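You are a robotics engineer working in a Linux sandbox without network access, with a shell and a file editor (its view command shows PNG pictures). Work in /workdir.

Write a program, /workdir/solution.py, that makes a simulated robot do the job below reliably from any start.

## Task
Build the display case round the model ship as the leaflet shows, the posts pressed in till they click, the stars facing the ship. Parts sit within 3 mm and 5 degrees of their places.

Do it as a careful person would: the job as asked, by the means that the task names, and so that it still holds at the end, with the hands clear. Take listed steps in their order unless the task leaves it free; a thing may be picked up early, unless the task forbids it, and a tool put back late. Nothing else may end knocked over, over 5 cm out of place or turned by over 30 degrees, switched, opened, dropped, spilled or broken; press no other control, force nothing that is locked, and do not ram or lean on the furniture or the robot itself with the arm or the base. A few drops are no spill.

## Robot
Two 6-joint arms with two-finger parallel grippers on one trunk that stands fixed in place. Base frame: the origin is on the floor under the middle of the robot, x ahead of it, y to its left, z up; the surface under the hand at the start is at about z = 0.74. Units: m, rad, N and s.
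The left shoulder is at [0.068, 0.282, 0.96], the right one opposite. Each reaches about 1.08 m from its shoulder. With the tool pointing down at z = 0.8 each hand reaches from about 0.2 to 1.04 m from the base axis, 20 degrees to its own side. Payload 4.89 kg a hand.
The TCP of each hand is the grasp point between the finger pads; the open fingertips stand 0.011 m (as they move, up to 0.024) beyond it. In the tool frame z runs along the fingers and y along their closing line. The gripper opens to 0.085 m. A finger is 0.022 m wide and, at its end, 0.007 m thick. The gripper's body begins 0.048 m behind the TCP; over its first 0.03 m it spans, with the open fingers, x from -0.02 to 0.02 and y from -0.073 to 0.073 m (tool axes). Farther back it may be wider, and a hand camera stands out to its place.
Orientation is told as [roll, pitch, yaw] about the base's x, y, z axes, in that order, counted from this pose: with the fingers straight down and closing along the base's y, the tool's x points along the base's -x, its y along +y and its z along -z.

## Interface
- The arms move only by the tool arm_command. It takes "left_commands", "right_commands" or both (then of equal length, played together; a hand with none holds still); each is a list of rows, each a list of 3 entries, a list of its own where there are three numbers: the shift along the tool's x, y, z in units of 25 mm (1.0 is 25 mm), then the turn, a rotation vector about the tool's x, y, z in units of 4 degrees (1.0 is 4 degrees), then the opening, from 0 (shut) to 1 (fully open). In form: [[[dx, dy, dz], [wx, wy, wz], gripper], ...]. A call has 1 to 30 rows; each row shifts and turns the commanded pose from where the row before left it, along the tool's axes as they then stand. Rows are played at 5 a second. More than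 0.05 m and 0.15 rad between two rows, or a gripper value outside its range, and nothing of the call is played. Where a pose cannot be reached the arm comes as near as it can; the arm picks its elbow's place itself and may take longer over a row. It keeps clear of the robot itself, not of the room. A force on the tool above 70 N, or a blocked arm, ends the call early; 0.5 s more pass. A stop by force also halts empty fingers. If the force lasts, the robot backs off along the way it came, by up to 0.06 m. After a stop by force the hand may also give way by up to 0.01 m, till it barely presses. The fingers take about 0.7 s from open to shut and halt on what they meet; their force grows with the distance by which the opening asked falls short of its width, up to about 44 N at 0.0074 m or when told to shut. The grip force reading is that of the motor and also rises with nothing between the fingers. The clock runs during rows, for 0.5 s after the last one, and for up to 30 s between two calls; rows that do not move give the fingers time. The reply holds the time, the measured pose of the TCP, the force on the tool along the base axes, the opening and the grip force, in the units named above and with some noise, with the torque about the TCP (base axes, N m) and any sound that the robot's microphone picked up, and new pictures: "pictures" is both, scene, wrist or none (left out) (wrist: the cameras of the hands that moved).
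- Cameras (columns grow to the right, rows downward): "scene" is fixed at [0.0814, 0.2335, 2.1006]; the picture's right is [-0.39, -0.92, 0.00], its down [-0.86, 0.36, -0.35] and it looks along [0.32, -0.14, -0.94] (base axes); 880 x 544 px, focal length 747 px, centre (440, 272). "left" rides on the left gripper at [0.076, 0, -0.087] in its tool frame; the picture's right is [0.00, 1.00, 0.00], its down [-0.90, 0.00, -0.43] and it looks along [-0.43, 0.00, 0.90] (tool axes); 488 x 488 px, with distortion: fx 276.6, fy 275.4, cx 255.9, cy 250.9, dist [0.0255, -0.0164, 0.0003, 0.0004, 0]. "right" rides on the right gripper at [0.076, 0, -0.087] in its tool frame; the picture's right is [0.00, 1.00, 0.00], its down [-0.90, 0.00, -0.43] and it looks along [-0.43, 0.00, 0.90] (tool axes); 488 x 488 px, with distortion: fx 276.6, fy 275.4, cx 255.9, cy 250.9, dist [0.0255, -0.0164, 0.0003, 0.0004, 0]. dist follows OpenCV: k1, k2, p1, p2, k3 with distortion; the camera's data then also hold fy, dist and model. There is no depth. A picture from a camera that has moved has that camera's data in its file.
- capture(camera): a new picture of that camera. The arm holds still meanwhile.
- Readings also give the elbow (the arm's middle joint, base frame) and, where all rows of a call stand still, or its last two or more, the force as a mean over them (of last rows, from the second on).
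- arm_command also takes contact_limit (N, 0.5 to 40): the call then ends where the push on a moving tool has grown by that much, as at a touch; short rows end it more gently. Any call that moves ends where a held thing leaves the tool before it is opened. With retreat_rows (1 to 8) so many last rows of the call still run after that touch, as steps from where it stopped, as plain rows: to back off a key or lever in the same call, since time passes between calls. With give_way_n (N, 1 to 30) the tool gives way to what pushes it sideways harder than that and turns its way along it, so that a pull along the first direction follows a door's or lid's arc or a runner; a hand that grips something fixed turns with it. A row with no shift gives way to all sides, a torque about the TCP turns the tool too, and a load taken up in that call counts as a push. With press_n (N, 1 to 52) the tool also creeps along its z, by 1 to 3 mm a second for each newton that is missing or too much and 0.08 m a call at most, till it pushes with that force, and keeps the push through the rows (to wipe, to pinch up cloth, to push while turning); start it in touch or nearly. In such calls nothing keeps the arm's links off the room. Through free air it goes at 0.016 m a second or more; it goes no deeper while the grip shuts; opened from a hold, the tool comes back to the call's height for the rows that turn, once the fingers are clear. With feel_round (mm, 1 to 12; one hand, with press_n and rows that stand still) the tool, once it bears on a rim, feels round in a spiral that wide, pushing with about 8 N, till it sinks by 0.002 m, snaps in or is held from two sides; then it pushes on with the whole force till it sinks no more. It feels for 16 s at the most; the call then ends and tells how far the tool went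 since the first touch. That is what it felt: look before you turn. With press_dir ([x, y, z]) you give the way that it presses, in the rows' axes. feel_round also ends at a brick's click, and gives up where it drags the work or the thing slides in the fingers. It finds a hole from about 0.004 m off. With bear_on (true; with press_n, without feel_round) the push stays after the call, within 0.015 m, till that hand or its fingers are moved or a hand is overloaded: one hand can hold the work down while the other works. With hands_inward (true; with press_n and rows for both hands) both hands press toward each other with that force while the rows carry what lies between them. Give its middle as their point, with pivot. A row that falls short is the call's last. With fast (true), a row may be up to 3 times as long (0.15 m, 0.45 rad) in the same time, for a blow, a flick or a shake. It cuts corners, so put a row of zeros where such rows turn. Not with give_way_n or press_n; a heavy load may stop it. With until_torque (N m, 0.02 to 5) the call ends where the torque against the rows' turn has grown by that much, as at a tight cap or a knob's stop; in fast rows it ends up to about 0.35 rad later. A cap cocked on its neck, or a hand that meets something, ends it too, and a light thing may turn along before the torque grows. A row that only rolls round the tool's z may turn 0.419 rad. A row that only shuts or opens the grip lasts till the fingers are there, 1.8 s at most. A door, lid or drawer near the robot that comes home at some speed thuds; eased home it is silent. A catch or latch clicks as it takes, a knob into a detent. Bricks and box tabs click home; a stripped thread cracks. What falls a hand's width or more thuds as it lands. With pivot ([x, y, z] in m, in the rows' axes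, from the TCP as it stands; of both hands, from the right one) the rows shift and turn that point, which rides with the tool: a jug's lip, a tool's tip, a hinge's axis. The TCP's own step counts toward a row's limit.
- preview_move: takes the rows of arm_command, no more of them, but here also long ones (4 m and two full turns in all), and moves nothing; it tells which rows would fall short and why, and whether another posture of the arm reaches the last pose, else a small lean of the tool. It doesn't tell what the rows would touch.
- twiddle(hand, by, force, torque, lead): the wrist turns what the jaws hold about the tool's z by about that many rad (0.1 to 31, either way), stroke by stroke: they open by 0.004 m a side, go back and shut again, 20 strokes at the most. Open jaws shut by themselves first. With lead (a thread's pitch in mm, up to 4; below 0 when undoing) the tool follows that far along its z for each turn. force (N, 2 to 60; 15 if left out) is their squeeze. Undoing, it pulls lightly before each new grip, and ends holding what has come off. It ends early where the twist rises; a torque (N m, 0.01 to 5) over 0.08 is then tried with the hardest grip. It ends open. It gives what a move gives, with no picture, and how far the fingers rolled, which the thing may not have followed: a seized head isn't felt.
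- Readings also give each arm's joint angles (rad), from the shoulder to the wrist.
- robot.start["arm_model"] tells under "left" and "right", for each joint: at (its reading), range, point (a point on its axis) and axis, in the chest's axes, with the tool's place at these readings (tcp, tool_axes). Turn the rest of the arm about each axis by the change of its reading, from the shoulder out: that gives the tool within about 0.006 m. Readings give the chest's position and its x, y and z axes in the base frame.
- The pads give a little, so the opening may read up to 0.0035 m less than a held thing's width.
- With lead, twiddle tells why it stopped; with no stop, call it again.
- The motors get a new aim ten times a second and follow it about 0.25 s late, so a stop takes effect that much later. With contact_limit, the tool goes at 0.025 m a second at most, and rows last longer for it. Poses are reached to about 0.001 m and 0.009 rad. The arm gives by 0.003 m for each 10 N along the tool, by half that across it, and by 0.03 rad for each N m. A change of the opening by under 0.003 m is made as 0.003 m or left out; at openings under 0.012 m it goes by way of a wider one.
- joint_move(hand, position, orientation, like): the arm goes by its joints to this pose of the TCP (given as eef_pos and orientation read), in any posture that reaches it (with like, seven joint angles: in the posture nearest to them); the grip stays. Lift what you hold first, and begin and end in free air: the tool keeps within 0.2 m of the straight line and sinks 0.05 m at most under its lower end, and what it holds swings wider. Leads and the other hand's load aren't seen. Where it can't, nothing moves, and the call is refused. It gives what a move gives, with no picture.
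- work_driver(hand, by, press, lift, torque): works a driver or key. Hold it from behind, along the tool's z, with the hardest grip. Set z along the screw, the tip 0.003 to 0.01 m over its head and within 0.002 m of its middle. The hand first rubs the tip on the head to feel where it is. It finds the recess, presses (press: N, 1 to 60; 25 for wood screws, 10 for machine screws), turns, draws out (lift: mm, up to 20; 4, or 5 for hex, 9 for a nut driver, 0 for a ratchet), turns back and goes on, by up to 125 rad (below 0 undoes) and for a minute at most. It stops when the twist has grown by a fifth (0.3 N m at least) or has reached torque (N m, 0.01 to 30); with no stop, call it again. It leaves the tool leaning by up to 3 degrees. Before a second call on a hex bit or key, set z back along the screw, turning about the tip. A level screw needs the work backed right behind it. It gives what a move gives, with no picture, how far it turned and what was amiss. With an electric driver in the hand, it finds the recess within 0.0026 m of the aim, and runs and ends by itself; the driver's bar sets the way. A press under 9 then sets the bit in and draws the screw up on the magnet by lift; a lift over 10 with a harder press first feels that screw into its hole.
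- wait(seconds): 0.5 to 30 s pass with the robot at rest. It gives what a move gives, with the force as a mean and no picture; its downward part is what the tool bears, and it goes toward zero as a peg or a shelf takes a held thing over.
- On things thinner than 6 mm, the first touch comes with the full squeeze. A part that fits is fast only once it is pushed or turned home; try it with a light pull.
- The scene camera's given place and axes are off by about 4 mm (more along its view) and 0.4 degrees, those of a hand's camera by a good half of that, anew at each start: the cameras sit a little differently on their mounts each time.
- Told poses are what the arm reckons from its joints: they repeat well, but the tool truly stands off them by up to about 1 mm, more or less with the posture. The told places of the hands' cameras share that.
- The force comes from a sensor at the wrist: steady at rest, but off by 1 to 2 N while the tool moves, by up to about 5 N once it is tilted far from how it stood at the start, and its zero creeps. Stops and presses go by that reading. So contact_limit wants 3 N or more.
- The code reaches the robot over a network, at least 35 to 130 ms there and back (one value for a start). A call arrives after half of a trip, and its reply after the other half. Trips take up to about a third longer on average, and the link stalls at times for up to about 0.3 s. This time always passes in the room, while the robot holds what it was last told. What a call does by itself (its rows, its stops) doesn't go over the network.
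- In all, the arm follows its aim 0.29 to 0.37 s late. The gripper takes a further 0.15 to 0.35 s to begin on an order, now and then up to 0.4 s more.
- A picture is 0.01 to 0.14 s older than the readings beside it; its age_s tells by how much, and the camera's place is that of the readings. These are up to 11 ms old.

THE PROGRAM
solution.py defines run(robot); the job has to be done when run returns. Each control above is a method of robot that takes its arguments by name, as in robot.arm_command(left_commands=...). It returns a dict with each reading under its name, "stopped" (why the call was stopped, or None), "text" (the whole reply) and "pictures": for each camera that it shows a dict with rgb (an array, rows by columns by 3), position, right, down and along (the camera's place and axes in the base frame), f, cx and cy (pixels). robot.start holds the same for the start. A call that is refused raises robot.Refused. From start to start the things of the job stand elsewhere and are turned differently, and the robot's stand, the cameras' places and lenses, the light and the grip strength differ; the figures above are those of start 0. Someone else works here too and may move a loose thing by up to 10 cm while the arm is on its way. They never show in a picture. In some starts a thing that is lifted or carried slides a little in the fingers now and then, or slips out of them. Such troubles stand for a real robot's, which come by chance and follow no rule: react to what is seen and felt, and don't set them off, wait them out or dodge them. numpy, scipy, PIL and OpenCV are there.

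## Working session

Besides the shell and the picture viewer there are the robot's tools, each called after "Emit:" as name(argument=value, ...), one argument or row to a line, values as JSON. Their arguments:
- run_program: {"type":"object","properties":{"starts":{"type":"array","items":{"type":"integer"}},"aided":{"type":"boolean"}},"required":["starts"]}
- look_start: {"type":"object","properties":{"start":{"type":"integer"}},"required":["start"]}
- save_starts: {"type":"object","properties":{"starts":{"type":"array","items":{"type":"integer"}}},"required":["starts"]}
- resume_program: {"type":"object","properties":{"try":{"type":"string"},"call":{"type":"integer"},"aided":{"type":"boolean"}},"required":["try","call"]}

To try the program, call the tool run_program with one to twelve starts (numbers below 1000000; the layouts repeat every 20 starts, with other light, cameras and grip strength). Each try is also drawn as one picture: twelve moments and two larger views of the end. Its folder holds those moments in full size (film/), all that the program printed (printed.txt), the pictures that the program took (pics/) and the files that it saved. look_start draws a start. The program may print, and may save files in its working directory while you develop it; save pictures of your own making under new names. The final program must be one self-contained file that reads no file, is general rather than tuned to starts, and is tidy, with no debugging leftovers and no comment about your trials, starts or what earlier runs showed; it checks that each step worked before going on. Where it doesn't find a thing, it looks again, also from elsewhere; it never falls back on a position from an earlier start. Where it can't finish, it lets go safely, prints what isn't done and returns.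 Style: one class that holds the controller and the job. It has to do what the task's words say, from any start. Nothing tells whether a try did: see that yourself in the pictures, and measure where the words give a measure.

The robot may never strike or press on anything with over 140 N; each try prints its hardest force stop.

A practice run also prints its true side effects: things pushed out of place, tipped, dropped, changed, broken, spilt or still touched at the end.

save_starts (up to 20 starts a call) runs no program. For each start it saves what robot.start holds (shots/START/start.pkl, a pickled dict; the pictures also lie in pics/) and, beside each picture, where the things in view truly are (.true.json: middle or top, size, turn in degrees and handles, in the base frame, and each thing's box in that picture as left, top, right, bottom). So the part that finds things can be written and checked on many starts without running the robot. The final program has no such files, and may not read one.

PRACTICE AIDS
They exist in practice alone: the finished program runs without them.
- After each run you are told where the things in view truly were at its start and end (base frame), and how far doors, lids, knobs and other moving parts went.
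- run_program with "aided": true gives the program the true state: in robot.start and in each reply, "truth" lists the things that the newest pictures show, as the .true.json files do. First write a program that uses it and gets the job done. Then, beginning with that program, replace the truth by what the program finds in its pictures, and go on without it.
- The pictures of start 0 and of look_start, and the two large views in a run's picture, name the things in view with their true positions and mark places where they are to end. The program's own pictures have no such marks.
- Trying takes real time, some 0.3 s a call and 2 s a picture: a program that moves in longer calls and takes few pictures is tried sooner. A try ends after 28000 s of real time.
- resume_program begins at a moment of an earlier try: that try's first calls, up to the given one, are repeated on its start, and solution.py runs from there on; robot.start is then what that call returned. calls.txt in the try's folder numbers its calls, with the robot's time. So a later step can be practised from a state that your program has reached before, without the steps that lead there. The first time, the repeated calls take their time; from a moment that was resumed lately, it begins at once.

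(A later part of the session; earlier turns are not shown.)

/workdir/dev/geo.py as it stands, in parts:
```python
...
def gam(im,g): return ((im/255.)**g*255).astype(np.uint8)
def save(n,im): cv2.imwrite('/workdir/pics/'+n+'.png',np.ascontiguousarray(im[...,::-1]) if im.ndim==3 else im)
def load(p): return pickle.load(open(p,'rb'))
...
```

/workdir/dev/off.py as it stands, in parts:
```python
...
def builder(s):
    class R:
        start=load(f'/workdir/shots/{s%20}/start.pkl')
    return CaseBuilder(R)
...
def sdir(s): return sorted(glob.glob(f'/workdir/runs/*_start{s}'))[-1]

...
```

```bash
cd /workdir/runs; cut -c1-200 012_start43/log.txt | head -70
```

```text
   0.0 c0 v0 == survey
  32.5 c17 v8 calibrated right q 0.99 level [2.8] plinth [623.1 0.0 772.6] mount [3.4 -2.9 3.6 0.0 0.3 0.0]
  63.7 c30 v13 calibrated left q 0.97 level [2.8] plinth [622.8 -0.2 772.6] mount [-0.9 -0.6 -0.2 -0.0 0.1 0.1]
  73.2 c34 v15 panels [(75, 0), (-25, 0), (-75, 0), (25, 0)]
  73.2 c34 v15 == install ship
  81.5 c37 v16 locate ship q 0.87 moved [-0.2 1.8 6.0 -6.8 -2.9 -0.1] err [-0.0 -0.1 -1.5] yaw 0.1 tilt 7.4/9
  85.6 c39 v17 locate ship q 0.60 moved [-0.6 -0.6 2.7 -1.4 -0.5 -0.2] err [-48.8 -53.6 7.1] yaw 1.9 tilt 8.9/0
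  98.5 c47 v17 !! the fingers did not close on the ship
  98.5 c47 v17 == install ship
 102.6 c49 v18 locate ship q 0.13 moved [-0.0 0.0 0.0 -0.0 -0.0 0.0] err [-48.8 -53.6 7.1] yaw 1.9 tilt 8.9/0
 102.6 c49 v18 !! the ship is not where it was
 102.6 c49 v18 == install ship
 102.6 c50 v18 LOST ship [([0.679, 0.493, 0.755], 154.0, 0)]
 115.0 c57 v21 locate ship q 0.20 moved [-0.0 0.0 0.0 0.0 0.0 0.0] err [-0.6 -18.6 -1.0] yaw 2.0 tilt 0.0/0
 115.0 c57 v21 !! the ship is not where it was
 115.0 c57 v21 == install ship
 115.0 c58 v21 LOST ship [([0.679, 0.493, 0.755], 154.0, 0)]
 127.3 c65 v24 locate ship q 0.20 moved [-0.0 0.0 0.0 0.0 0.0 0.0] err [-0.6 -18.6 -1.0] yaw 2.0 tilt 0.0/0
 127.3 c65 v24 !! the ship is not where it was
 127.3 c65 v24 == install ship
 127.3 c66 v24 LOST ship [([0.679, 0.493, 0.755], 154.0, 0)]
 139.6 c73 v27 locate ship q 0.46 moved [-7.8 0.3 1.1 -2.1 2.5 -1.8] err [-6.7 -14.7 0.5] yaw 0.1 tilt 3.3/0
 143.7 c75 v28 locate ship q 0.39 moved [-0.0 0.0 0.0 0.0 0.0 0.0] err [-6.7 -14.7 0.5] yaw 0.1 tilt 3.3/0
 143.7 c75 v28 !! the ship is not where it was
 143.7 c75 v28 == install ship
 143.7 c76 v28 LOST ship [([0.679, 0.493, 0.755], 154.0, 0)]
 156.4 c83 v31 locate ship q 0.46 moved [-9.1 1.3 1.3 3.4 6.0 -0.8] err [-7.3 -15.1 1.0] yaw 1.4 tilt 6.9/0
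 160.5 c85 v32 locate ship q 0.36 moved [0.0 0.0 0.0 0.0 0.0 -0.0] err [-7.3 -15.1 1.0] yaw 1.4 tilt 6.9/0
 160.5 c85 v32 !! the ship is not where it was
 160.5 c85 v32 == install ship
 160.5 c86 v32 LOST ship [([0.679, 0.493, 0.755], 154.0, 0)]
 174.0 c93 v35 locate ship q 0.92 moved [-0.2 0.2 0.2 -0.6 -0.4 -1.8] err [-0.6 -0.0 -0.8] yaw 0.2 tilt 0.7/0
 179.2 c95 v36 locate ship q 0.92 moved [0.2 -0.0 0.3 0.1 0.3 -0.0] err [-0.3 -0.2 -0.5] yaw 0.2 tilt 0.5/0
 191.7 c102 v36 fetched ship w [16.0] F 28.8 lean [17.1 35.8] yaw [-26.3] err [-0.3 0.1 -0.8] yaw -0.1 tilt 0.5/0
 203.5 c106 v37 in hand q 0.89 slid [0.8 0.3 -1.3] err [0.4 -0.3 0.7] yaw -0.3 tilt 0.2/1
 203.5 c106 v37 plinth q 0.94 moved [0.1 -0.6 0.0 0.0 0.0 -0.1]
 208.3 c109 v37 lowered [0.4 0.3 2.0 0.2 -0.1 -0.1] F [-0.8, -0.2, 1.0]
 209.8 c110 v37 press 8  [623.4 2.6 830.4] [-2.7, -0.3, 7.4] False
 209.8 c110 v37 let go [0.5 0.3 2.0 0.1 -0.1 -0.2]
 222.5 c118 v37 press 8  [623.1 5.4 848.0] [-1.7, 1.1, 8.6] False
 227.0 c121 v38 plinth q 0.97 moved [0.0 0.2 0.0 0.0 0.0 0.1]
 227.0 c121 v38 locate ship q 0.90 moved [-0.3 0.0 2.0 -0.2 -0.7 -0.1] err [0.3 -0.9 0.9] yaw -0.2 tilt 0.8/0
 227.0 c121 v38 == install back left post
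 233.8 c124 v39 locate back left post q 0.74 moved [-0.1 0.9 0.2 -0.2 0.0 1.3] err [-0.1 0.2 0.8] yaw 1.2 tilt 0.2/0
 245.3 c132 v39 fetched back left post w [16.0] F 28.7 lean [-0.2 0.1] yaw [1.4] err [-0.2 -0.3 -0.1] yaw -0.6 tilt 0.2/0
 250.3 c134 v40 in hand q 0.57 slid [0.0 0.0 -0.4] err [-0.7 0.1 0.7] yaw -0.1 tilt 0.1/0
 250.3 c134 v40 plinth q 0.89 moved [-0.3 -0.2 0.0 0.0 0.0 -0.1]
 254.3 c136 v40 lowered [0.4 0.2 1.7 -0.0 0.1 -0.0] F [0.1, 0.4, 0.6]
 255.8 c137 v40 press 8  [679.0 85.7 857.8] [-0.8, 0.7, 6.5] False
 257.3 c138 v40 press 14  [679.3 85.6 857.7] [-2.0, 1.3, 12.8] False
 258.8 c139 v40 press 20  [680.0 85.2 857.3] [-1.0, 1.4, 19.9] False
 260.3 c140 v40   heard snap None tcp [680.3 85.3 852.9]
 260.3 c140 v40   **SLIDE back left post [0.4 -0.6 -4.0 -0.2] z [852.9] {'press_n': 26, 'press_dir': [0.002999995500002025, -0.0019999896666796834, 0.9999935000130415]}
 260.3 c140 v40 press 26  [680.3 85.3 852.9] [-0.8, 1.8, 20.3] True
 260.3 c140 v40 let go [2.6 -0.4 -3.3 -0.0 -0.4 -0.0]
 265.5 c144 v41 plinth q 0.90 moved [0.8 -0.1 0.0 0.0 0.0 -0.2]
 265.5 c144 v41 == install front left post
 275.2 c148 v42 locate front left post q 0.85 moved [0.2 0.7 0.1 0.0 0.1 -0.2] err [0.1 -0.1 0.7] yaw -0.3 tilt 0.1/0
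 284.5 c154 v42 fetched front left post w [16.0] F 29.4 lean [-0.2 -0.2] yaw [-0.9] err [0.5 0.7 0.3] yaw -0.9 tilt 0.2/0
 288.8 c156 v43 in hand q 0.74 slid [0.1 0.1 -0.2] err [-0.4 0.6 0.3] yaw -0.4 tilt 0.2/0
 288.8 c156 v43 plinth q 0.96 moved [0.2 0.4 0.0 0.0 0.0 0.0]
 296.0 c161 v43 lowered [0.3 0.4 1.2 -0.2 -0.1 -0.2] F [-0.1, -0.3, 0.4]
 297.5 c162 v43 press 8  [568.2 87.2 857.0] [-1.3, -1.2, 6.6] False
 299.0 c163 v43 press 14  [568.3 87.2 857.0] [-2.2, -1.8, 12.5] False
 300.5 c164 v43 press 20  [568.4 87.4 856.8] [-0.5, -2.2, 18.1] False
 302.0 c165 v43 press 26  [569.4 87.6 856.1] [-0.1, -2.9, 24.9] False
 302.0 c165 v43 let go [2.3 0.9 0.2 -0.2 -0.5 -0.2]
 314.8 c174 v43 press 8  [568.4 86.5 892.2] [-0.8, -0.7, 8.5] False
 316.3 c175 v43 press 14  [568.5 86.5 892.2] [-1.1, -0.5, 14.2] False
 317.8 c176 v43 press 20  [568.6 87.5 892.0] [-1.0, -1.7, 20.0] False
```

```bash
cd /workdir/runs; for s in 48 59 66; do echo "#### $s"; awk '/install starry panel/{p=1} p' 012_start$s/log.txt | cut -c1-160 | head -52; done
```

```text
#### 48
 302.6 c173 v31 == install starry panel
 313.8 c177 v32 locate starry panel q 0.82 moved [-0.3 0.2 0.0 0.0 -0.1 0.0] err [0.1 -0.3 -0.4] yaw -0.0 tilt 0.1/0
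 325.6 c185 v32 fetched starry panel w [2.8] F 38.7 lean [0.1 0.1] yaw [-90.3] err [0.0 -0.2 -0.2] yaw -0.3 tilt 0.1/0
 330.0 c187 v33 in hand q 0.73 slid [0.0 0.0 0.0] err [-0.5 0.2 -0.4] yaw -0.3 tilt 0.1/0
 330.0 c187 v33 plinth q 0.93 moved [-0.1 -0.3 0.0 0.0 0.0 0.1]
 343.4 c193 v33 lowered [-0.3 -0.5 0.0 -0.1 0.1 -0.1] F [0.2, -0.6, 0.2]
 344.9 c194 v33 press 5  [730.0 0.1 848.0] [-0.2, -0.2, 4.0] False
 344.9 c194 v33 let go [-0.4 -0.5 0.0 -0.1 0.0 -0.1]
 350.1 c198 v34 plinth q 0.85 moved [-0.2 -0.2 0.0 0.0 0.0 -0.1]
 350.1 c198 v34 locate starry panel q 0.86 moved [-0.0 -1.8 0.0 0.0 -0.2 -0.0] err [0.2 -1.8 -0.4] yaw -0.1 tilt 0.2/0
 350.1 c198 v34 == install right panel
 354.1 c200 v35 locate right panel q 0.73 moved [-0.5 0.5 0.2 -0.1 0.1 0.0] err [0.1 0.2 -0.2] yaw -0.0 tilt 0.2/0
 362.6 c205 v35 fetched right panel w [2.8] F 38.5 lean [0.0 0.1] yaw [-90.2] err [0.1 -0.1 -0.7] yaw -0.2 tilt 0.2/0
 368.5 c207 v36 in hand q 0.63 slid [0.0 0.0 0.0] err [0.4 0.1 -0.5] yaw -0.1 tilt 0.3/0
 368.5 c207 v36 plinth q 0.88 moved [-0.4 0.0 0.0 0.0 0.0 0.1]
 381.9 c213 v36 lowered [0.2 -0.1 0.0 -0.1 0.1 -0.1] F [0.0, -1.2, 1.1]
 383.4 c214 v36 press 5  [673.3 -85.1 848.6] [-1.0, -0.7, 4.3] False
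 383.4 c214 v36 let go [0.2 0.2 0.0 -0.1 0.1 -0.1]
 388.6 c218 v37 plinth q 0.85 moved [0.5 -0.1 0.0 0.0 0.0 -0.1]
 388.6 c218 v37 locate right panel q 0.80 moved [0.4 0.4 0.1 -0.0 -0.1 0.0] err [-0.4 -0.1 -0.3] yaw -0.0 tilt 0.1/0
 388.6 c218 v37 == install left panel
 394.1 c220 v38 locate left panel q 0.79 moved [-0.2 0.4 -0.3 -0.1 -0.2 -0.0] err [0.2 -0.0 -0.7] yaw -0.1 tilt 0.2/0
 402.5 c225 v38 fetched left panel w [2.8] F 38.4 lean [0.2 0.1] yaw [-89.8] err [0.0 -0.1 -0.3] yaw 0.2 tilt 0.1/0
 408.6 c227 v39 in hand q 0.68 slid [0.0 0.0 0.0] err [0.2 0.5 -0.5] yaw -0.4 tilt 0.4/0
 408.6 c227 v39 plinth q 0.84 moved [-0.0 0.2 0.0 0.0 0.0 0.1]
 421.9 c233 v39 lowered [0.2 -0.5 -0.6 -0.0 -0.3 0.1] F [-0.4, -0.8, 0.4]
 423.4 c234 v39 press 5  [674.1 86.8 848.5] [-0.3, -0.2, 5.1] False
 423.4 c234 v39 let go [0.2 -0.2 -0.6 -0.1 -0.3 0.1]
 428.7 c238 v40 plinth q 0.77 moved [0.1 -0.0 0.0 0.0 0.0 0.0]
 428.7 c238 v40 locate left panel q 0.73 moved [-0.0 4.6 0.3 -0.1 0.2 -0.1] err [-4.5 0.1 -0.1] yaw -0.2 tilt 0.2/0
 428.7 c238 v40 !! the left panel is not in its place
 428.7 c238 v40 == install left panel
 431.7 c240 v41 locate left panel q 0.84 moved [0.2 0.1 0.1 0.0 -0.1 0.3] err [-4.6 0.3 -0.0] yaw 0.1 tilt 0.2/0
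 441.0 c246 v41 fetched left panel w [2.8] F 38.3 lean [-0.3 0.2] yaw [0.0] err [-4.4 0.2 0.1] yaw 0.0 tilt 0.4/0
 444.1 c248 v42 in hand q 0.48 slid [0.0 0.0 0.0] err [-4.5 -0.5 0.1] yaw 0.0 tilt 0.2/0
 444.1 c248 v42 plinth q 0.84 moved [0.1 0.2 0.0 0.0 0.0 -0.1]
 454.4 c251 v42 lowered [0.1 1.3 0.8 0.1 0.1 -0.4] F [-0.4, -0.3, 0.8]
 455.8 c252 v42 press 5  [672.4 87.5 849.1] [-1.9, 0.2, 4.7] False
 455.8 c252 v42 let go [0.1 1.3 0.7 0.0 0.1 -0.4]
 460.9 c256 v43 plinth q 0.84 moved [0.4 -2.8 0.0 0.0 0.0 -0.9]
 460.9 c256 v43 locate left panel q 0.62 moved [-0.8 -0.2 -0.6 -0.1 0.4 0.1] err [-2.9 -1.2 -1.1] yaw 0.0 tilt 0.5/0
 460.9 c256 v43 == install front panel
 466.4 c258 v44 locate front panel q 0.85 moved [-0.7 0.6 -0.5 0.0 0.0 -0.2] err [-0.1 0.1 -0.9] yaw -0.3 tilt 0.0/0
 474.7 c263 v44 fetched front panel w [2.8] F 38.1 lean [0.2 0.1] yaw [-90.0] err [-0.2 -0.0 -0.5] yaw -0.0 tilt 0.1/0
 479.2 c265 v45 in hand q 0.56 slid [0.0 0.0 0.0] err [0.1 0.0 -1.2] yaw 0.5 tilt 0.3/0
 479.2 c265 v45 plinth q 0.81 moved [0.2 -0.1 0.0 0.0 0.0 -0.0]
 491.6 c270 v45 lowered [-0.1 -0.1 -0.4 0.1 0.1 0.4] F [-0.2, -0.4, 0.3]
 493.0 c271 v45 press 5  [619.7 2.8 847.4] [-1.5, 1.1, 5.3] False
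 493.0 c271 v45 let go [-0.0 0.2 -0.5 -0.0 -0.0 0.4]
 498.1 c275 v46 plinth q 0.80 moved [-0.3 0.0 0.0 0.0 0.0 0.1]
 498.1 c275 v46 locate front panel q 0.72 moved [0.2 0.5 0.0 -0.0 -0.4 0.1] err [-0.3 0.0 -0.4] yaw 0.1 tilt 0.4/0
 498.1 c275 v46 == install cover
#### 59
 295.4 c160 v31 == install starry panel
 307.1 c164 v32 locate starry panel q 0.72 moved [0.2 0.7 -0.5 0.0 -0.5 -0.0] err [0.5 0.4 -0.7] yaw -0.2 tilt 0.5/0
 318.2 c171 v32 fetched starry panel w [2.8] F 29.1 lean [-0.3 -0.2] yaw [-90.2] err [0.3 0.1 11.1] yaw -0.2 tilt 0.2/0
 322.9 c173 v33 in hand q 0.69 slid [0.0 0.0 0.0] err [0.1 0.4 10.6] yaw -0.2 tilt 0.3/0
 322.9 c173 v33 plinth q 0.87 moved [0.1 -0.2 0.0 0.0 0.0 -0.3]
 334.9 c178 v33 lowered [-0.1 -0.3 10.8 -0.1 0.0 -0.0] F [1.2, -0.5, 0.8]
 336.4 c179 v33 press 5  [678.4 0.4 857.7] [-0.1, -0.4, 4.4] False
 336.4 c179 v33 let go [0.5 -0.7 10.9 -0.1 0.0 -0.0]
 350.1 c188 v33 press 5  [677.6 0.5 885.3] [-0.2, -0.2, 4.3] False
 354.6 c191 v34 plinth q 0.85 moved [0.1 -0.3 0.0 0.0 0.0 -0.0]
 354.6 c191 v34 locate starry panel q 0.77 moved [-0.2 1.2 -0.2 -0.1 0.3 -0.0] err [-0.1 2.0 -0.4] yaw -0.1 tilt 0.3/0
 354.6 c191 v34 == install right panel
 359.1 c193 v35 locate right panel q 0.73 moved [-0.5 0.6 0.4 0.1 -0.0 0.0] err [0.2 0.5 0.2] yaw -0.1 tilt 0.1/0
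 367.9 c198 v35 fetched right panel w [2.8] F 28.8 lean [0.4 -0.0] yaw [-90.1] err [0.3 0.4 0.7] yaw -0.1 tilt 0.1/0
 372.9 c199 v35   **SLIDE right panel [0.2 0.2 3.2 -0.3] z [972.1] {}
 374.1 c200 v36 in hand q 0.57 slid [0.0 0.0 0.0] err [-0.1 0.1 3.8] yaw -0.3 tilt 0.3/0
 374.1 c200 v36 plinth q 0.85 moved [-0.5 0.2 0.0 0.0 0.0 0.0]
 385.4 c204 v36 lowered [0.4 0.0 4.0 -0.1 -0.2 -0.3] F [0.3, -0.3, 0.9]
 387.0 c205 v36 press 5  [621.2 -86.1 852.0] [0.9, 1.4, 4.0] False
 387.0 c205 v36 let go [0.2 0.1 4.0 -0.1 -0.2 -0.1]
 399.3 c213 v36 press 5  [621.4 -86.4 885.1] [-0.5, 0.4, 6.3] False
 403.8 c216 v37 plinth q 0.85 moved [0.3 -0.1 0.0 0.0 0.0 -0.0]
 403.8 c216 v37 locate right panel q 0.69 moved [0.1 0.4 0.0 -0.0 0.3 -0.1] err [-0.8 0.3 -0.2] yaw -0.2 tilt 0.3/0
 403.8 c216 v37 == install left panel
 409.6 c218 v38 locate left panel q 0.70 moved [0.2 0.5 -0.1 0.1 -0.4 0.1] err [0.6 0.5 -0.3] yaw -0.1 tilt 0.4/0
 419.6 c224 v38 fetched left panel w [2.8] F 28.9 lean [0.1 -0.4] yaw [-89.8] err [0.0 0.6 -0.1] yaw 0.2 tilt 0.4/0
 425.7 c226 v39 in hand q 0.41 slid [0.0 0.0 0.0] err [-0.1 -0.4 -0.3] yaw -0.0 tilt 0.4/0
 425.7 c226 v39 plinth q 0.77 moved [0.1 -0.1 0.0 0.0 0.0 -0.1]
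 437.4 c230 v39 lowered [-0.5 0.1 -0.2 -0.0 0.2 0.1] F [0.2, -0.6, 0.1]
 439.0 c231 v39 press 5  [622.3 86.1 846.7] [0.0, -0.4, 4.1] False
 439.0 c231 v39 let go [-0.6 -0.1 -0.2 -0.2 0.2 0.1]
 444.4 c235 v40 plinth q 0.78 moved [-0.3 -0.1 0.0 0.0 0.0 -0.0]
 444.4 c235 v40 locate left panel q 0.76 moved [-0.6 4.5 0.3 -0.1 0.1 -0.2] err [-4.5 -0.1 0.1] yaw -0.3 tilt 0.2/0
 444.4 c235 v40 !! the left panel is not in its place
 444.4 c235 v40 == install left panel
 447.7 c237 v41 locate left panel q 0.78 moved [0.1 0.4 0.1 0.0 0.1 0.2] err [-5.0 0.1 0.2] yaw -0.1 tilt 0.3/0
 456.3 c242 v41 fetched left panel w [2.8] F 28.8 lean [-0.2 -0.1] yaw [-0.0] err [-5.0 0.5 -0.0] yaw -0.0 tilt 0.3/0
 459.7 c244 v42 in hand q 0.23 slid [0.0 0.0 0.0] err [-5.5 0.0 -0.1] yaw -0.0 tilt 0.1/0
 459.7 c244 v42 plinth q 0.73 moved [0.5 0.5 0.0 0.0 0.0 0.1]
 467.3 c248 v42 !! the left panel did not go in
 467.3 c248 v42 == install left panel
 470.2 c250 v43 in hand q 0.29 slid [0.0 0.0 0.0] err [-5.0 0.4 0.2] yaw -0.0 tilt 0.1/0
 470.2 c250 v43 plinth q 0.76 moved [-0.1 -0.2 0.0 0.0 0.0 -0.0]
 485.1 c254 v43   heard None stopped in row 2 (left hand): it sank and bears again, or is held from two sides; the commanded pose is now the measured one tcp [6
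 485.1 c254 v43 press 8 {'rows': 2, 'feel_round': 3} [621.0 83.4 933.5] [0.3, -0.9, 1.4] False
 488.5 c255 v43 !! the left panel did not go in
 488.5 c255 v43 == install left panel
 491.4 c257 v44 in hand q 0.21 slid [0.0 0.0 0.0] err [-5.4 -0.4 -0.0] yaw -0.2 tilt 0.2/1
 491.4 c257 v44 plinth q 0.78 moved [0.1 -0.3 0.0 0.0 0.0 -0.0]
 502.6 c261 v44   heard None stopped in row 2 (left hand): it sank and bears again, or is held from two sides; the commanded pose is now the measured one tcp [6
 502.6 c261 v44   **SLIDE left panel [-1.2 0.7 -0.5 2.2] z [935.6] {'press_n': 8, 'press_dir': [0.003999989333341865, 0.001999982666698933, 0.9999900000273332],
 502.6 c261 v44 press 8 {'rows': 2, 'feel_round': 3} [621.1 89.6 935.6] [0.8, -0.6, 0.2] False
#### 66
 318.8 c175 v31 == install starry panel
 331.3 c179 v32 locate starry panel q 0.78 moved [-0.4 0.6 0.0 0.0 -0.3 0.0] err [-0.0 0.3 -0.4] yaw -0.1 tilt 0.3/0
 339.8 c184 v32 fetched starry panel w [2.7] F 31.0 lean [-0.1 -0.2] yaw [-90.0] err [-0.6 0.1 -0.1] yaw 0.0 tilt 0.2/0
 344.5 c186 v33 in hand q 0.84 slid [0.0 0.0 0.0] err [-0.1 0.3 0.1] yaw 0.5 tilt 0.3/0
 344.5 c186 v33 plinth q 0.92 moved [0.0 -0.4 0.0 0.0 0.0 0.2]
 356.1 c190 v33 lowered [-0.1 -0.3 0.1 -0.1 -0.0 0.1] F [0.3, -0.6, 1.3]
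 357.6 c191 v33 press 5  [830.8 1.1 846.2] [-0.5, -0.3, 5.8] False
 357.6 c191 v33 let go [-0.1 -0.3 0.1 -0.1 -0.0 0.2]
 363.1 c195 v34 plinth q 0.90 moved [-0.2 -0.2 0.0 0.0 0.0 -0.1]
 363.1 c195 v34 locate starry panel q 0.73 moved [-0.2 -0.3 -0.0 0.0 -0.1 0.0] err [-0.4 0.1 -0.4] yaw -0.2 tilt 0.1/0
 363.1 c195 v34 == install right panel
 367.5 c197 v35 locate right panel q 0.79 moved [-0.8 0.2 0.2 -0.1 0.0 0.0] err [-0.1 0.4 -0.2] yaw -0.1 tilt 0.1/0
 377.6 c203 v35 fetched right panel w [2.7] F 30.8 lean [-0.2 0.1] yaw [-90.0] err [0.1 0.5 0.0] yaw -0.0 tilt 0.2/0
 383.8 c205 v36 in hand q 0.82 slid [0.0 0.0 0.0] err [-0.2 0.6 0.1] yaw -0.2 tilt 0.1/0
 383.8 c205 v36 plinth q 0.87 moved [0.3 -0.5 0.0 0.0 0.0 0.1]
 395.4 c209 v36 lowered [-0.6 -0.3 0.7 -0.2 -0.0 0.1] F [-0.4, -0.6, 1.1]
 397.0 c210 v36 press 5  [774.9 -84.8 848.9] [-1.1, -0.1, 5.8] False
 397.0 c210 v36 let go [-0.7 -0.4 0.7 -0.2 -0.0 0.1]
 402.5 c214 v37 plinth q 0.85 moved [-0.4 -0.0 0.0 0.0 0.0 0.0]
 402.5 c214 v37 locate right panel q 0.84 moved [-0.4 0.3 0.0 -0.0 -0.2 0.0] err [-0.6 0.4 -0.4] yaw -0.2 tilt 0.2/0
 402.5 c214 v37 == install left panel
 408.1 c216 v38 locate left panel q 0.77 moved [0.0 0.5 -0.1 0.1 -0.6 0.1] err [0.2 0.7 -0.5] yaw -0.1 tilt 0.6/0
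 417.9 c222 v38 fetched left panel w [2.7] F 30.3 lean [-0.0 -0.6] yaw [-90.1] err [0.0 1.4 -0.4] yaw -0.1 tilt 0.6/1
 424.0 c224 v39 in hand q 0.83 slid [0.0 0.0 0.0] err [-0.6 -0.1 0.0] yaw -0.4 tilt 0.2/0
 424.0 c224 v39 plinth q 0.86 moved [0.2 0.3 0.0 0.0 0.0 -0.1]
 435.6 c228 v39 lowered [0.0 0.4 -0.1 0.2 -0.1 -0.1] F [-0.5, 0.0, 1.1]
 437.2 c229 v39 press 5  [775.5 87.4 848.1] [-1.8, 0.3, 5.3] False
 437.2 c229 v39 let go [-0.1 0.3 -0.2 0.2 -0.1 -0.0]
 442.7 c233 v40 plinth q 0.84 moved [-0.1 -0.1 0.0 0.0 0.0 -0.1]
 442.7 c233 v40 locate left panel q 0.84 moved [0.0 4.7 0.3 -0.1 -0.2 -0.2] err [-5.8 0.6 -0.1] yaw -0.5 tilt 0.2/0
 442.7 c233 v40 !! the left panel is not in its place
 442.7 c233 v40 == install left panel
 445.9 c235 v41 locate left panel q 0.82 moved [0.2 -0.5 0.0 0.0 0.0 0.0] err [-5.3 0.8 -0.1] yaw -0.5 tilt 0.2/0
 454.8 c240 v41 fetched left panel w [2.7] F 30.8 lean [-0.2 -0.3] yaw [-0.3] err [-5.3 0.6 0.2] yaw -0.3 tilt 0.3/0
 458.4 c242 v42 in hand q 0.59 slid [0.0 0.0 0.0] err [-5.0 -0.1 0.1] yaw -0.4 tilt 0.3/0
 458.4 c242 v42 plinth q 0.81 moved [0.0 0.1 0.0 0.0 0.0 -0.1]
 470.0 c246 v42 lowered [0.4 -0.6 0.4 -0.3 0.1 -0.3] F [0.7, -0.2, 0.4]
 471.6 c247 v42 press 5  [775.2 88.1 848.6] [-1.9, 0.5, 5.5] False
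 471.6 c247 v42 let go [0.4 -0.6 0.4 -0.3 0.1 -0.3]
 477.2 c251 v43 plinth q 0.84 moved [-0.1 -4.5 0.0 0.0 0.0 -1.1]
 477.2 c251 v43 locate left panel q 0.79 moved [-1.3 0.1 -0.7 -0.1 0.2 0.0] err [-5.1 -1.7 -1.1] yaw 0.7 tilt 0.2/0
 477.2 c251 v43 !! the left panel is not in its place
 477.2 c251 v43 == install left panel
 480.4 c253 v44 locate left panel q 0.85 moved [1.0 1.0 0.2 -0.2 -0.1 -0.3] err [-6.3 -0.7 -0.9] yaw 0.4 tilt 0.3/0
 490.4 c259 v44 fetched left panel w [3.0] F 31.0 lean [0.1 -0.1] yaw [-0.5] err [-6.5 0.0 -1.1] yaw 0.5 tilt 0.3/0
 493.7 c261 v45 in hand q 0.50 slid [0.0 0.0 0.0] err [-6.6 -0.3 -0.5] yaw 0.0 tilt 0.1/0
 493.7 c261 v45 plinth q 0.87 moved [-0.6 0.0 0.0 0.0 0.0 0.3]
 500.2 c264 v45 !! the left panel did not go in
 500.2 c264 v45 == install left panel
 503.2 c266 v46 in hand q 0.49 slid [0.0 0.0 0.0] err [-6.7 0.8 -0.7] yaw 0.0 tilt 0.4/1
 503.2 c266 v46 plinth q 0.85 moved [0.3 0.2 0.0 0.0 0.0 0.0]
 517.6 c272 v46   heard None stopped in row 2 (left hand): it sank and bears again, or is held from two sides; the commanded pose is now the measured one tcp [7
```

View /workdir/runs/012_start59/film.png

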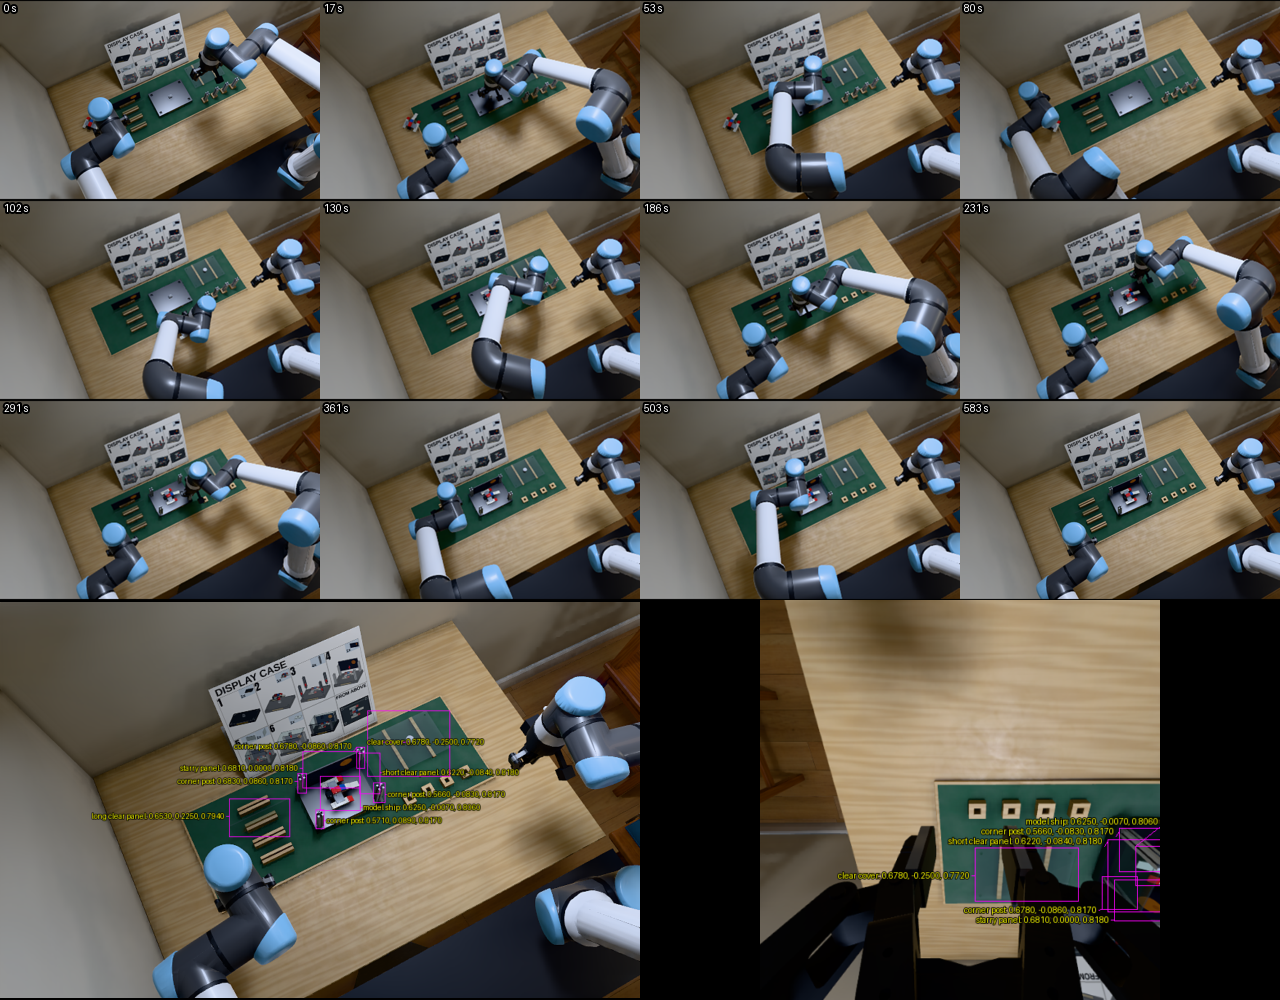

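```bash
cd /workdir/runs; for s in 62 65 70; do echo "#### $s"; grep -B4 -A3 -E "slipped" 012_start$s/log.txt | cut -c1-330; done; sed -n 185,195p 012_start62/calls.txt | cut -c1-250; ls 012_start62 | tail -5
```

```text
#### 62
 339.3 c179 v37 == install starry panel
 351.4 c183 v38 locate starry panel q 0.82 moved [-0.3 1.4 0.0 -0.0 -0.2 -0.0] err [0.7 0.1 -0.2] yaw -0.2 tilt 0.2/0
 361.7 c189 v38 fetched starry panel w [2.8] F 28.7 lean [-0.4 0.1] yaw [-89.9] err [0.2 0.1 0.1] yaw 0.1 tilt 0.1/0
 363.4 c190 v38   heard None stopped in row 5 (left hand): the held thing left the tool; the commanded pose is now the measured one tcp [801.6 208.8 981.4]
 363.4 c190 v38 !! the starry panel slipped out of the fingers
 363.4 c190 v38 == install starry panel
 363.4 c191 v38 LOST starry panel [([0.777, 0.223, 0.808], -90.0, 37)]
#### 65
  85.0 c37 v16 locate ship q 0.87 moved [7.7 9.2 1.2 0.8 0.2 1.5] err [-1.6 -0.7 -0.5] yaw -0.5 tilt 0.8/0
  94.4 c40 v17 locate ship q 0.89 moved [-1.1 0.1 -1.7 -0.4 0.2 0.1] err [-0.8 0.0 -2.1] yaw -0.5 tilt 0.6/0
 109.6 c46 v17 fetched ship w [16.0] F 44.0 lean [6.5 -5.0] yaw [55.4] err [-0.9 -0.7 -2.2] yaw -0.6 tilt 0.5/0
 112.6 c47 v17   heard None stopped in row 11 (left hand): the held thing left the tool; the commanded pose is now the measured one tcp [617.4 406.4 822.7]
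 112.6 c47 v17 !! the ship slipped out of the fingers
 112.6 c47 v17 == install ship
 112.6 c48 v17 LOST ship [([0.697, 0.434, 0.762], 16.0, 9)]
 124.5 c55 v20 locate ship q 0.85 moved [3.7 2.0 6.7 8.4 -1.9 -1.4] err [-0.1 -0.6 -2.5] yaw 0.5 tilt 8.6/9
--
 492.6 c256 v48 == install cover
 504.5 c260 v49 locate cover q 0.90 moved [-0.0 -0.4 0.3 0.1 -0.5 -0.0] err [-0.4 -0.5 0.4] yaw -0.0 tilt 0.5/0
 515.8 c267 v49 fetched cover w [22.1] F 44.0 lean [0.1 -0.5] yaw [0.1] err [-0.5 -0.6 0.4] yaw 0.1 tilt 0.4/0
 517.2 c268 v49   heard None stopped in row 4 (right hand): the held thing left the tool; the commanded pose is now the measured one tcp [777.6 -249.7 926.2]
 517.2 c268 v49 !! the cover slipped out of the fingers
 517.2 c268 v49 == install cover
 517.2 c269 v49 LOST cover [([0.778, -0.249, 0.772], -90.0, 0)]
#### 70
  86.4 c37 v16 locate ship q 0.97 moved [-1.6 2.1 0.3 -0.2 -0.3 -1.2] err [0.3 0.3 -0.3] yaw -0.2 tilt 0.4/0
  89.8 c39 v17 locate ship q 0.93 moved [-0.1 0.1 0.1 0.1 0.3 0.0] err [0.3 0.4 -0.2] yaw -0.2 tilt 0.2/0
 102.7 c47 v17 fetched ship w [15.8] F 38.7 lean [-0.1 -0.1] yaw [-19.4] err [0.1 -0.5 -0.6] yaw -0.4 tilt 0.1/0
 105.0 c48 v17   heard None stopped in row 8 (left hand): the held thing left the tool; the commanded pose is now the measured one tcp [579.5 358.5 810.0]
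 105.0 c48 v17 !! the ship slipped out of the fingers
 105.0 c48 v17 == install ship
 105.0 c49 v17 LOST ship [([0.61, 0.382, 0.762], -179.0, 8)]
 117.6 c56 v20 locate ship q 0.95 moved [0.7 0.4 7.8 -0.3 -8.2 1.1] err [0.4 -0.7 -1.2] yaw 0.1 tilt 8.2/8
185 354.6 s arm_command
186 355.9 s arm_command
187 358.7 s arm_command
188 360.1 s arm_command
189 361.7 s arm_command
190 363.4 s arm_command
191 365.2 s wait
192 366.4 s arm_command
193 368.2 s arm_command
194 369.4 s arm_command
195 369.5 s capture
v036.pkl
v037.pkl
v038.pkl
v039.pkl
v040.pkl
```

```bash
cd /workdir/dev; cat > show.py <<'E'
import sys; from off import *
s=int(sys.argv[1]); c=builder(s); ims=[]
for n in sys.argv[2:]:
    d=load(f'{sdir(s)}/v{int(n):03d}.pkl'); im=gam(d['rgb'].astype(np.float32),0.7)
    im=im[::-1,::-1] if d['camera']!='scene' else im
    ims.append(cv2.resize(im,None,fx=700/im.shape[0],fy=700/im.shape[0],interpolation=cv2.INTER_CUBIC))
save('/workdir/dev/o.png',np.concatenate(ims,1))
E
cat geo.py | head -40; python3 show.py 62 39 40
```

```text
import numpy as np, cv2, pickle, json
def proj(c,P):
    P=np.asarray(P,float); d=P-c['position']
    z=d@c['along']; x=d@c['right']/z; y=d@c['down']/z
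    if 'dist' in c:
        k1,k2,p1,p2,k3=c['dist']; r2=x*x+y*y; k=1+k1*r2+k2*r2**2+k3*r2**3
        x,y=x*k+2*p1*x*y+p2*(r2+2*x*x), y*k+p1*(r2+2*y*y)+2*p2*x*y
    return np.stack([c['f']*x+c['cx'],c.get('fy',c['f'])*y+c['cy']],-1)
def ray(c,uv):
    uv=np.asarray(uv,float).reshape(-1,1,2)
    K=np.array([[c['f'],0,c['cx']],[0,c.get('fy',c['f']),c['cy']],[0,0,1]])
    n=cv2.undistortPoints(uv,K,np.array(c.get('dist',np.zeros(5)),float)).reshape(-1,2)
    return n[:,:1]*c['right']+n[:,1:]*c['down']+c['along']
def onplane(c,uv,z,n=(0,0,1)):
    d=ray(c,uv); n=np.array(n,float)
    return c['position']+d*((z-c['position']@n)/(d@n))[:,None]
def rect(c,o,u,v,w,h,res,interp=cv2.INTER_CUBIC):
    a,b=np.meshgrid((np.arange(int(w/res))+.5)*res-w/2,(np.arange(int(h/res))+.5)*res-h/2)
    P=np.array(o)+a[...,None]*np.array(u)+b[...,None]*np.array(v)
    m=proj(c,P).astype(np.float32)
    return cv2.remap(c['rgb'],m[...,0],m[...,1],interp)
def gam(im,g): return ((im/255.)**g*255).astype(np.uint8)
def save(n,im): cv2.imwrite('/workdir/pics/'+n+'.png',np.ascontiguousarray(im[...,::-1]) if im.ndim==3 else im)
def load(p): return pickle.load(open(p,'rb'))
def truth(s):
    T={}
    for c in ['scene','left','right']:
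        for t in json.load(open(f'/workdir/shots/{s}/pics/000_{c}.true.json'))['things']:
            T.setdefault(t['name'],t)
    return T
def grid(ims,n):
    ims=list(ims)
    while len(ims)%n: ims.append(np.zeros_like(ims[0]))
    return np.vstack([np.hstack(ims[i:i+n]) for i in range(0,len(ims),n)])
def zoom(im,f): return cv2.resize(im,None,fx=f,fy=f,interpolation=cv2.INTER_CUBIC)
def show(d,names,f=1.3,g=0.7,n=3,out='a'):
    save(out,grid([zoom(gam(load(f'{d}/{k}.pkl')['rgb'][::-1,::-1],g),f) for k in names],n))
def ruled(c,o,u,v,w,h,res,g=0.7,step=0.01):
    im=np.ascontiguousarray(gam(rect(c,o,u,v,w,h,res),g)); H,W=im.shape[:2]; ov=im.copy()
    for k in range(-60,61):
```

```bash
cd /workdir/dev; sed -i "s#save('/workdir/dev/o.png'#save('a'#" show.py; python3 show.py 62 39 40; ls -la /workdir/pics/a.png; sed -n 40,80p geo.py
```

```text
-rw-r--r-- 1 agent agent 1696866 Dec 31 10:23 /workdir/pics/a.png
    for k in range(-60,61):
        x=int(round((k*step+w/2)/res-.5)); y=int(round((k*step+h/2)/res-.5))
        if 0<=x<W:
            cv2.line(ov,(x,0),(x,H),(255,0,255),1); cv2.putText(im,f'{k*step*1000:.0f}',(x+2,12),0,0.4,(255,255,0),1)
        if 0<=y<H:
            cv2.line(ov,(0,y),(W,y),(255,0,255),1); cv2.putText(im,f'{k*step*1000:.0f}',(2,y-2),0,0.4,(255,255,0),1)
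    return cv2.addWeighted(im,0.75,ov,0.25,0)
```

View /workdir/pics/a.png

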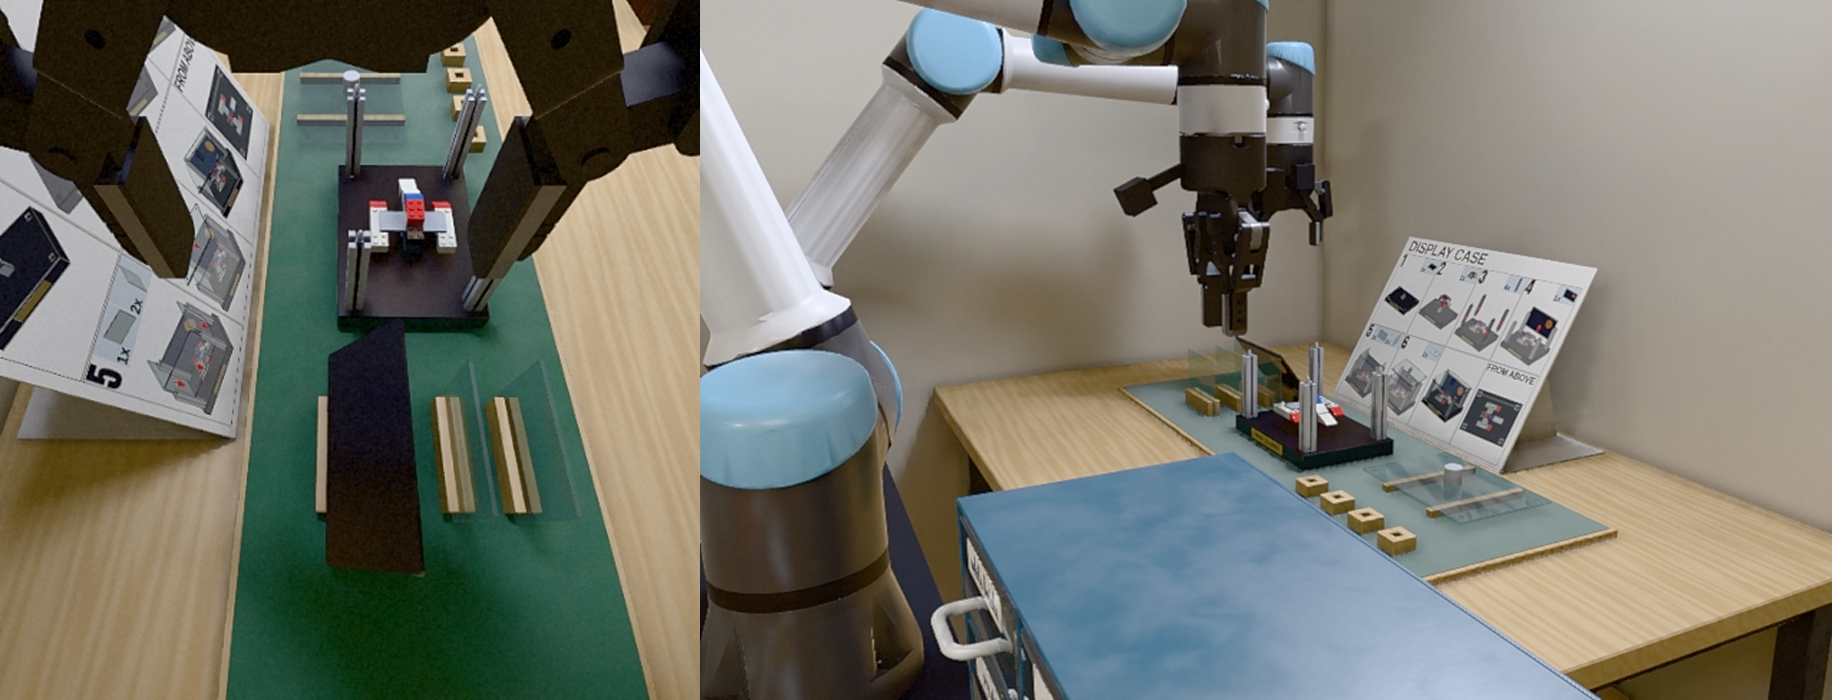

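```bash
cd /workdir/runs; for s in 47 55 65; do echo "#### $s"; grep -B5 -A9 -E "post did not go in" 012_start$s/log.txt | cut -c1-170; done
```

```text
#### 47
 154.4 c76 v22 == install front left post
 165.8 c80 v23 locate front left post q 0.87 moved [-1.7 0.7 -0.1 0.0 -0.1 -0.1] err [0.5 -0.2 1.2] yaw 0.2 tilt 0.1/0
 177.8 c88 v23 fetched front left post w [15.9] F 33.0 lean [0.0 -0.1] yaw [0.6] err [-0.0 0.0 1.3] yaw 0.6 tilt 0.1/0
 182.2 c90 v24 in hand q 0.86 slid [0.0 -0.2 -0.3] err [0.5 0.5 1.1] yaw 0.6 tilt 0.1/0
 182.2 c90 v24 plinth q 0.96 moved [-0.4 0.9 0.0 0.0 0.0 -0.2]
 190.6 c96 v24 !! the front left post did not go in
 190.6 c96 v24 == install front left post
 193.3 c98 v25 in hand q 0.85 slid [-0.0 -0.1 0.0] err [-0.1 -0.2 0.8] yaw 0.1 tilt 0.0/0
 193.3 c98 v25 plinth q 0.96 moved [0.0 0.4 0.0 0.0 0.0 -0.1]
 200.8 c103 v25 lowered [-0.2 -0.6 1.6 0.0 -0.0 0.2] F [-0.3, 1.2, 2.0]
 202.3 c104 v25 press 8  [717.5 86.9 854.7] [-0.8, 0.6, 7.1] False
 203.8 c105 v25 press 14  [717.8 87.0 854.6] [-2.3, -0.6, 14.3] False
 205.4 c106 v25 press 20  [717.5 87.0 854.5] [-1.8, -1.0, 19.1] False
 206.9 c107 v25 press 26  [719.0 87.1 853.8] [-1.2, -1.3, 25.3] False
 206.9 c107 v25 let go [2.1 -0.4 0.7 0.0 -0.6 0.2]
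#### 55
 122.2 c59 v20 == install back left post
 129.3 c62 v21 locate back left post q 0.81 moved [0.5 -0.8 -0.2 -0.1 0.0 -1.0] err [-0.0 -0.5 0.6] yaw -1.2 tilt 0.1/0
 138.6 c68 v21 fetched back left post w [16.0] F 31.7 lean [-0.3 0.0] yaw [-1.5] err [-0.6 0.3 0.1] yaw -0.5 tilt 0.3/0
 143.6 c70 v22 in hand q 0.66 slid [0.1 -0.2 -0.7] err [-0.1 -0.4 0.4] yaw -0.5 tilt 0.2/0
 143.6 c70 v22 plinth q 0.95 moved [-0.1 0.2 0.0 0.0 0.0 -0.0]
 150.6 c75 v22 !! the back left post did not go in
 150.6 c75 v22 == install back left post
 153.2 c77 v23 in hand q 0.78 slid [0.1 -0.2 -0.0] err [-0.6 -0.5 0.7] yaw 0.0 tilt 0.5/1
 153.2 c77 v23 plinth q 0.95 moved [0.1 0.1 0.0 0.0 0.0 0.0]
 158.2 c80 v23 lowered [0.3 -0.0 1.8 -0.5 0.0 0.2] F [-0.4, -0.3, 0.9]
 159.7 c81 v23 press 8  [730.2 86.0 855.7] [-2.1, 0.3, 7.8] False
 161.2 c82 v23 press 14  [730.0 86.1 855.6] [-2.0, 0.4, 13.8] False
 162.7 c83 v23 press 20  [730.7 85.8 855.1] [-2.8, 0.9, 19.0] False
 164.2 c84 v23   heard snap None tcp [729.8 85.3 853.8]
 164.2 c84 v23 press 26  [729.8 85.3 853.8] [-5.5, -0.6, 24.1] True
--
 169.6 c88 v24 == install front left post
 179.6 c92 v25 locate front left post q 0.81 moved [-0.3 -0.4 0.6 -0.1 0.2 -0.5] err [-0.9 -0.0 1.4] yaw -0.7 tilt 0.2/0
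 188.9 c98 v25 fetched front left post w [16.0] F 31.8 lean [0.2 -0.1] yaw [-0.6] err [-0.7 0.5 0.9] yaw -0.6 tilt 0.3/0
 193.2 c100 v26 in hand q 0.81 slid [-0.2 0.1 -0.1] err [-1.4 0.5 1.2] yaw -0.2 tilt 0.3/0
 193.2 c100 v26 plinth q 0.80 moved [0.3 -1.4 0.0 0.0 0.0 0.0]
 201.3 c106 v26 !! the front left post did not go in
 201.3 c106 v26 == install front left post
 203.8 c108 v27 in hand q 0.78 slid [0.1 0.0 -0.1] err [-0.2 0.7 0.7] yaw -0.2 tilt 0.3/0
 203.8 c108 v27 plinth q 0.96 moved [0.1 0.8 0.0 0.0 0.0 -0.1]
 208.8 c111 v27 lowered [0.2 0.2 2.1 -0.2 -0.1 0.1] F [-0.1, -0.9, 1.0]
 210.3 c112 v27 press 8  [618.2 85.9 856.5] [-0.9, -1.6, 6.6] False
 211.8 c113 v27 press 14  [618.2 85.9 856.4] [-0.6, -1.0, 12.0] False
 213.3 c114 v27 press 20  [618.3 86.0 856.3] [-1.0, -1.3, 17.9] False
 214.8 c115 v27   heard snap None tcp [618.4 85.8 855.3]
 214.8 c115 v27 press 26  [618.4 85.8 855.3] [-4.3, -2.4, 24.2] True
#### 65
 294.2 c153 v32 == install front right post
 298.5 c155 v33 locate front right post q 0.82 moved [-0.2 -0.8 -0.3 -0.2 0.1 -0.9] err [-0.5 -0.7 1.1] yaw -1.0 tilt 0.2/0
 306.9 c160 v33 fetched front right post w [16.0] F 43.6 lean [-0.4 0.1] yaw [-1.0] err [-0.5 -0.5 0.3] yaw -0.0 tilt 0.4/0
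 310.9 c162 v34 in hand q 0.78 slid [-0.1 -0.0 -0.7] err [-0.2 -0.1 1.1] yaw -0.0 tilt 0.3/0
 310.9 c162 v34 plinth q 0.87 moved [-0.0 0.2 0.0 0.0 0.0 -0.1]
 315.8 c165 v34 !! the front right post did not go in
 315.8 c165 v34 == install front right post
 318.4 c167 v35 in hand q 0.87 slid [0.1 -0.0 -0.1] err [-0.5 -0.5 1.4] yaw -0.0 tilt 0.1/0
 318.4 c167 v35 plinth q 0.87 moved [0.4 -0.5 0.0 0.0 0.0 0.0]
 322.4 c169 v35 lowered [0.1 0.3 1.7 0.0 -0.1 0.1] F [-0.1, 0.0, 1.1]
 323.9 c170 v35 press 8  [667.7 -86.0 854.3] [-0.9, -0.5, 7.1] False
 325.3 c171 v35 press 14  [667.8 -85.9 854.2] [-2.2, -1.1, 13.5] False
 326.8 c172 v35   heard snap None tcp [667.6 -86.1 853.6]
 326.8 c172 v35 press 20  [667.6 -86.1 853.6] [-4.6, -1.8, 18.2] True
 326.8 c172 v35 let go [0.1 0.1 0.9 -0.1 -0.1 0.2]
```

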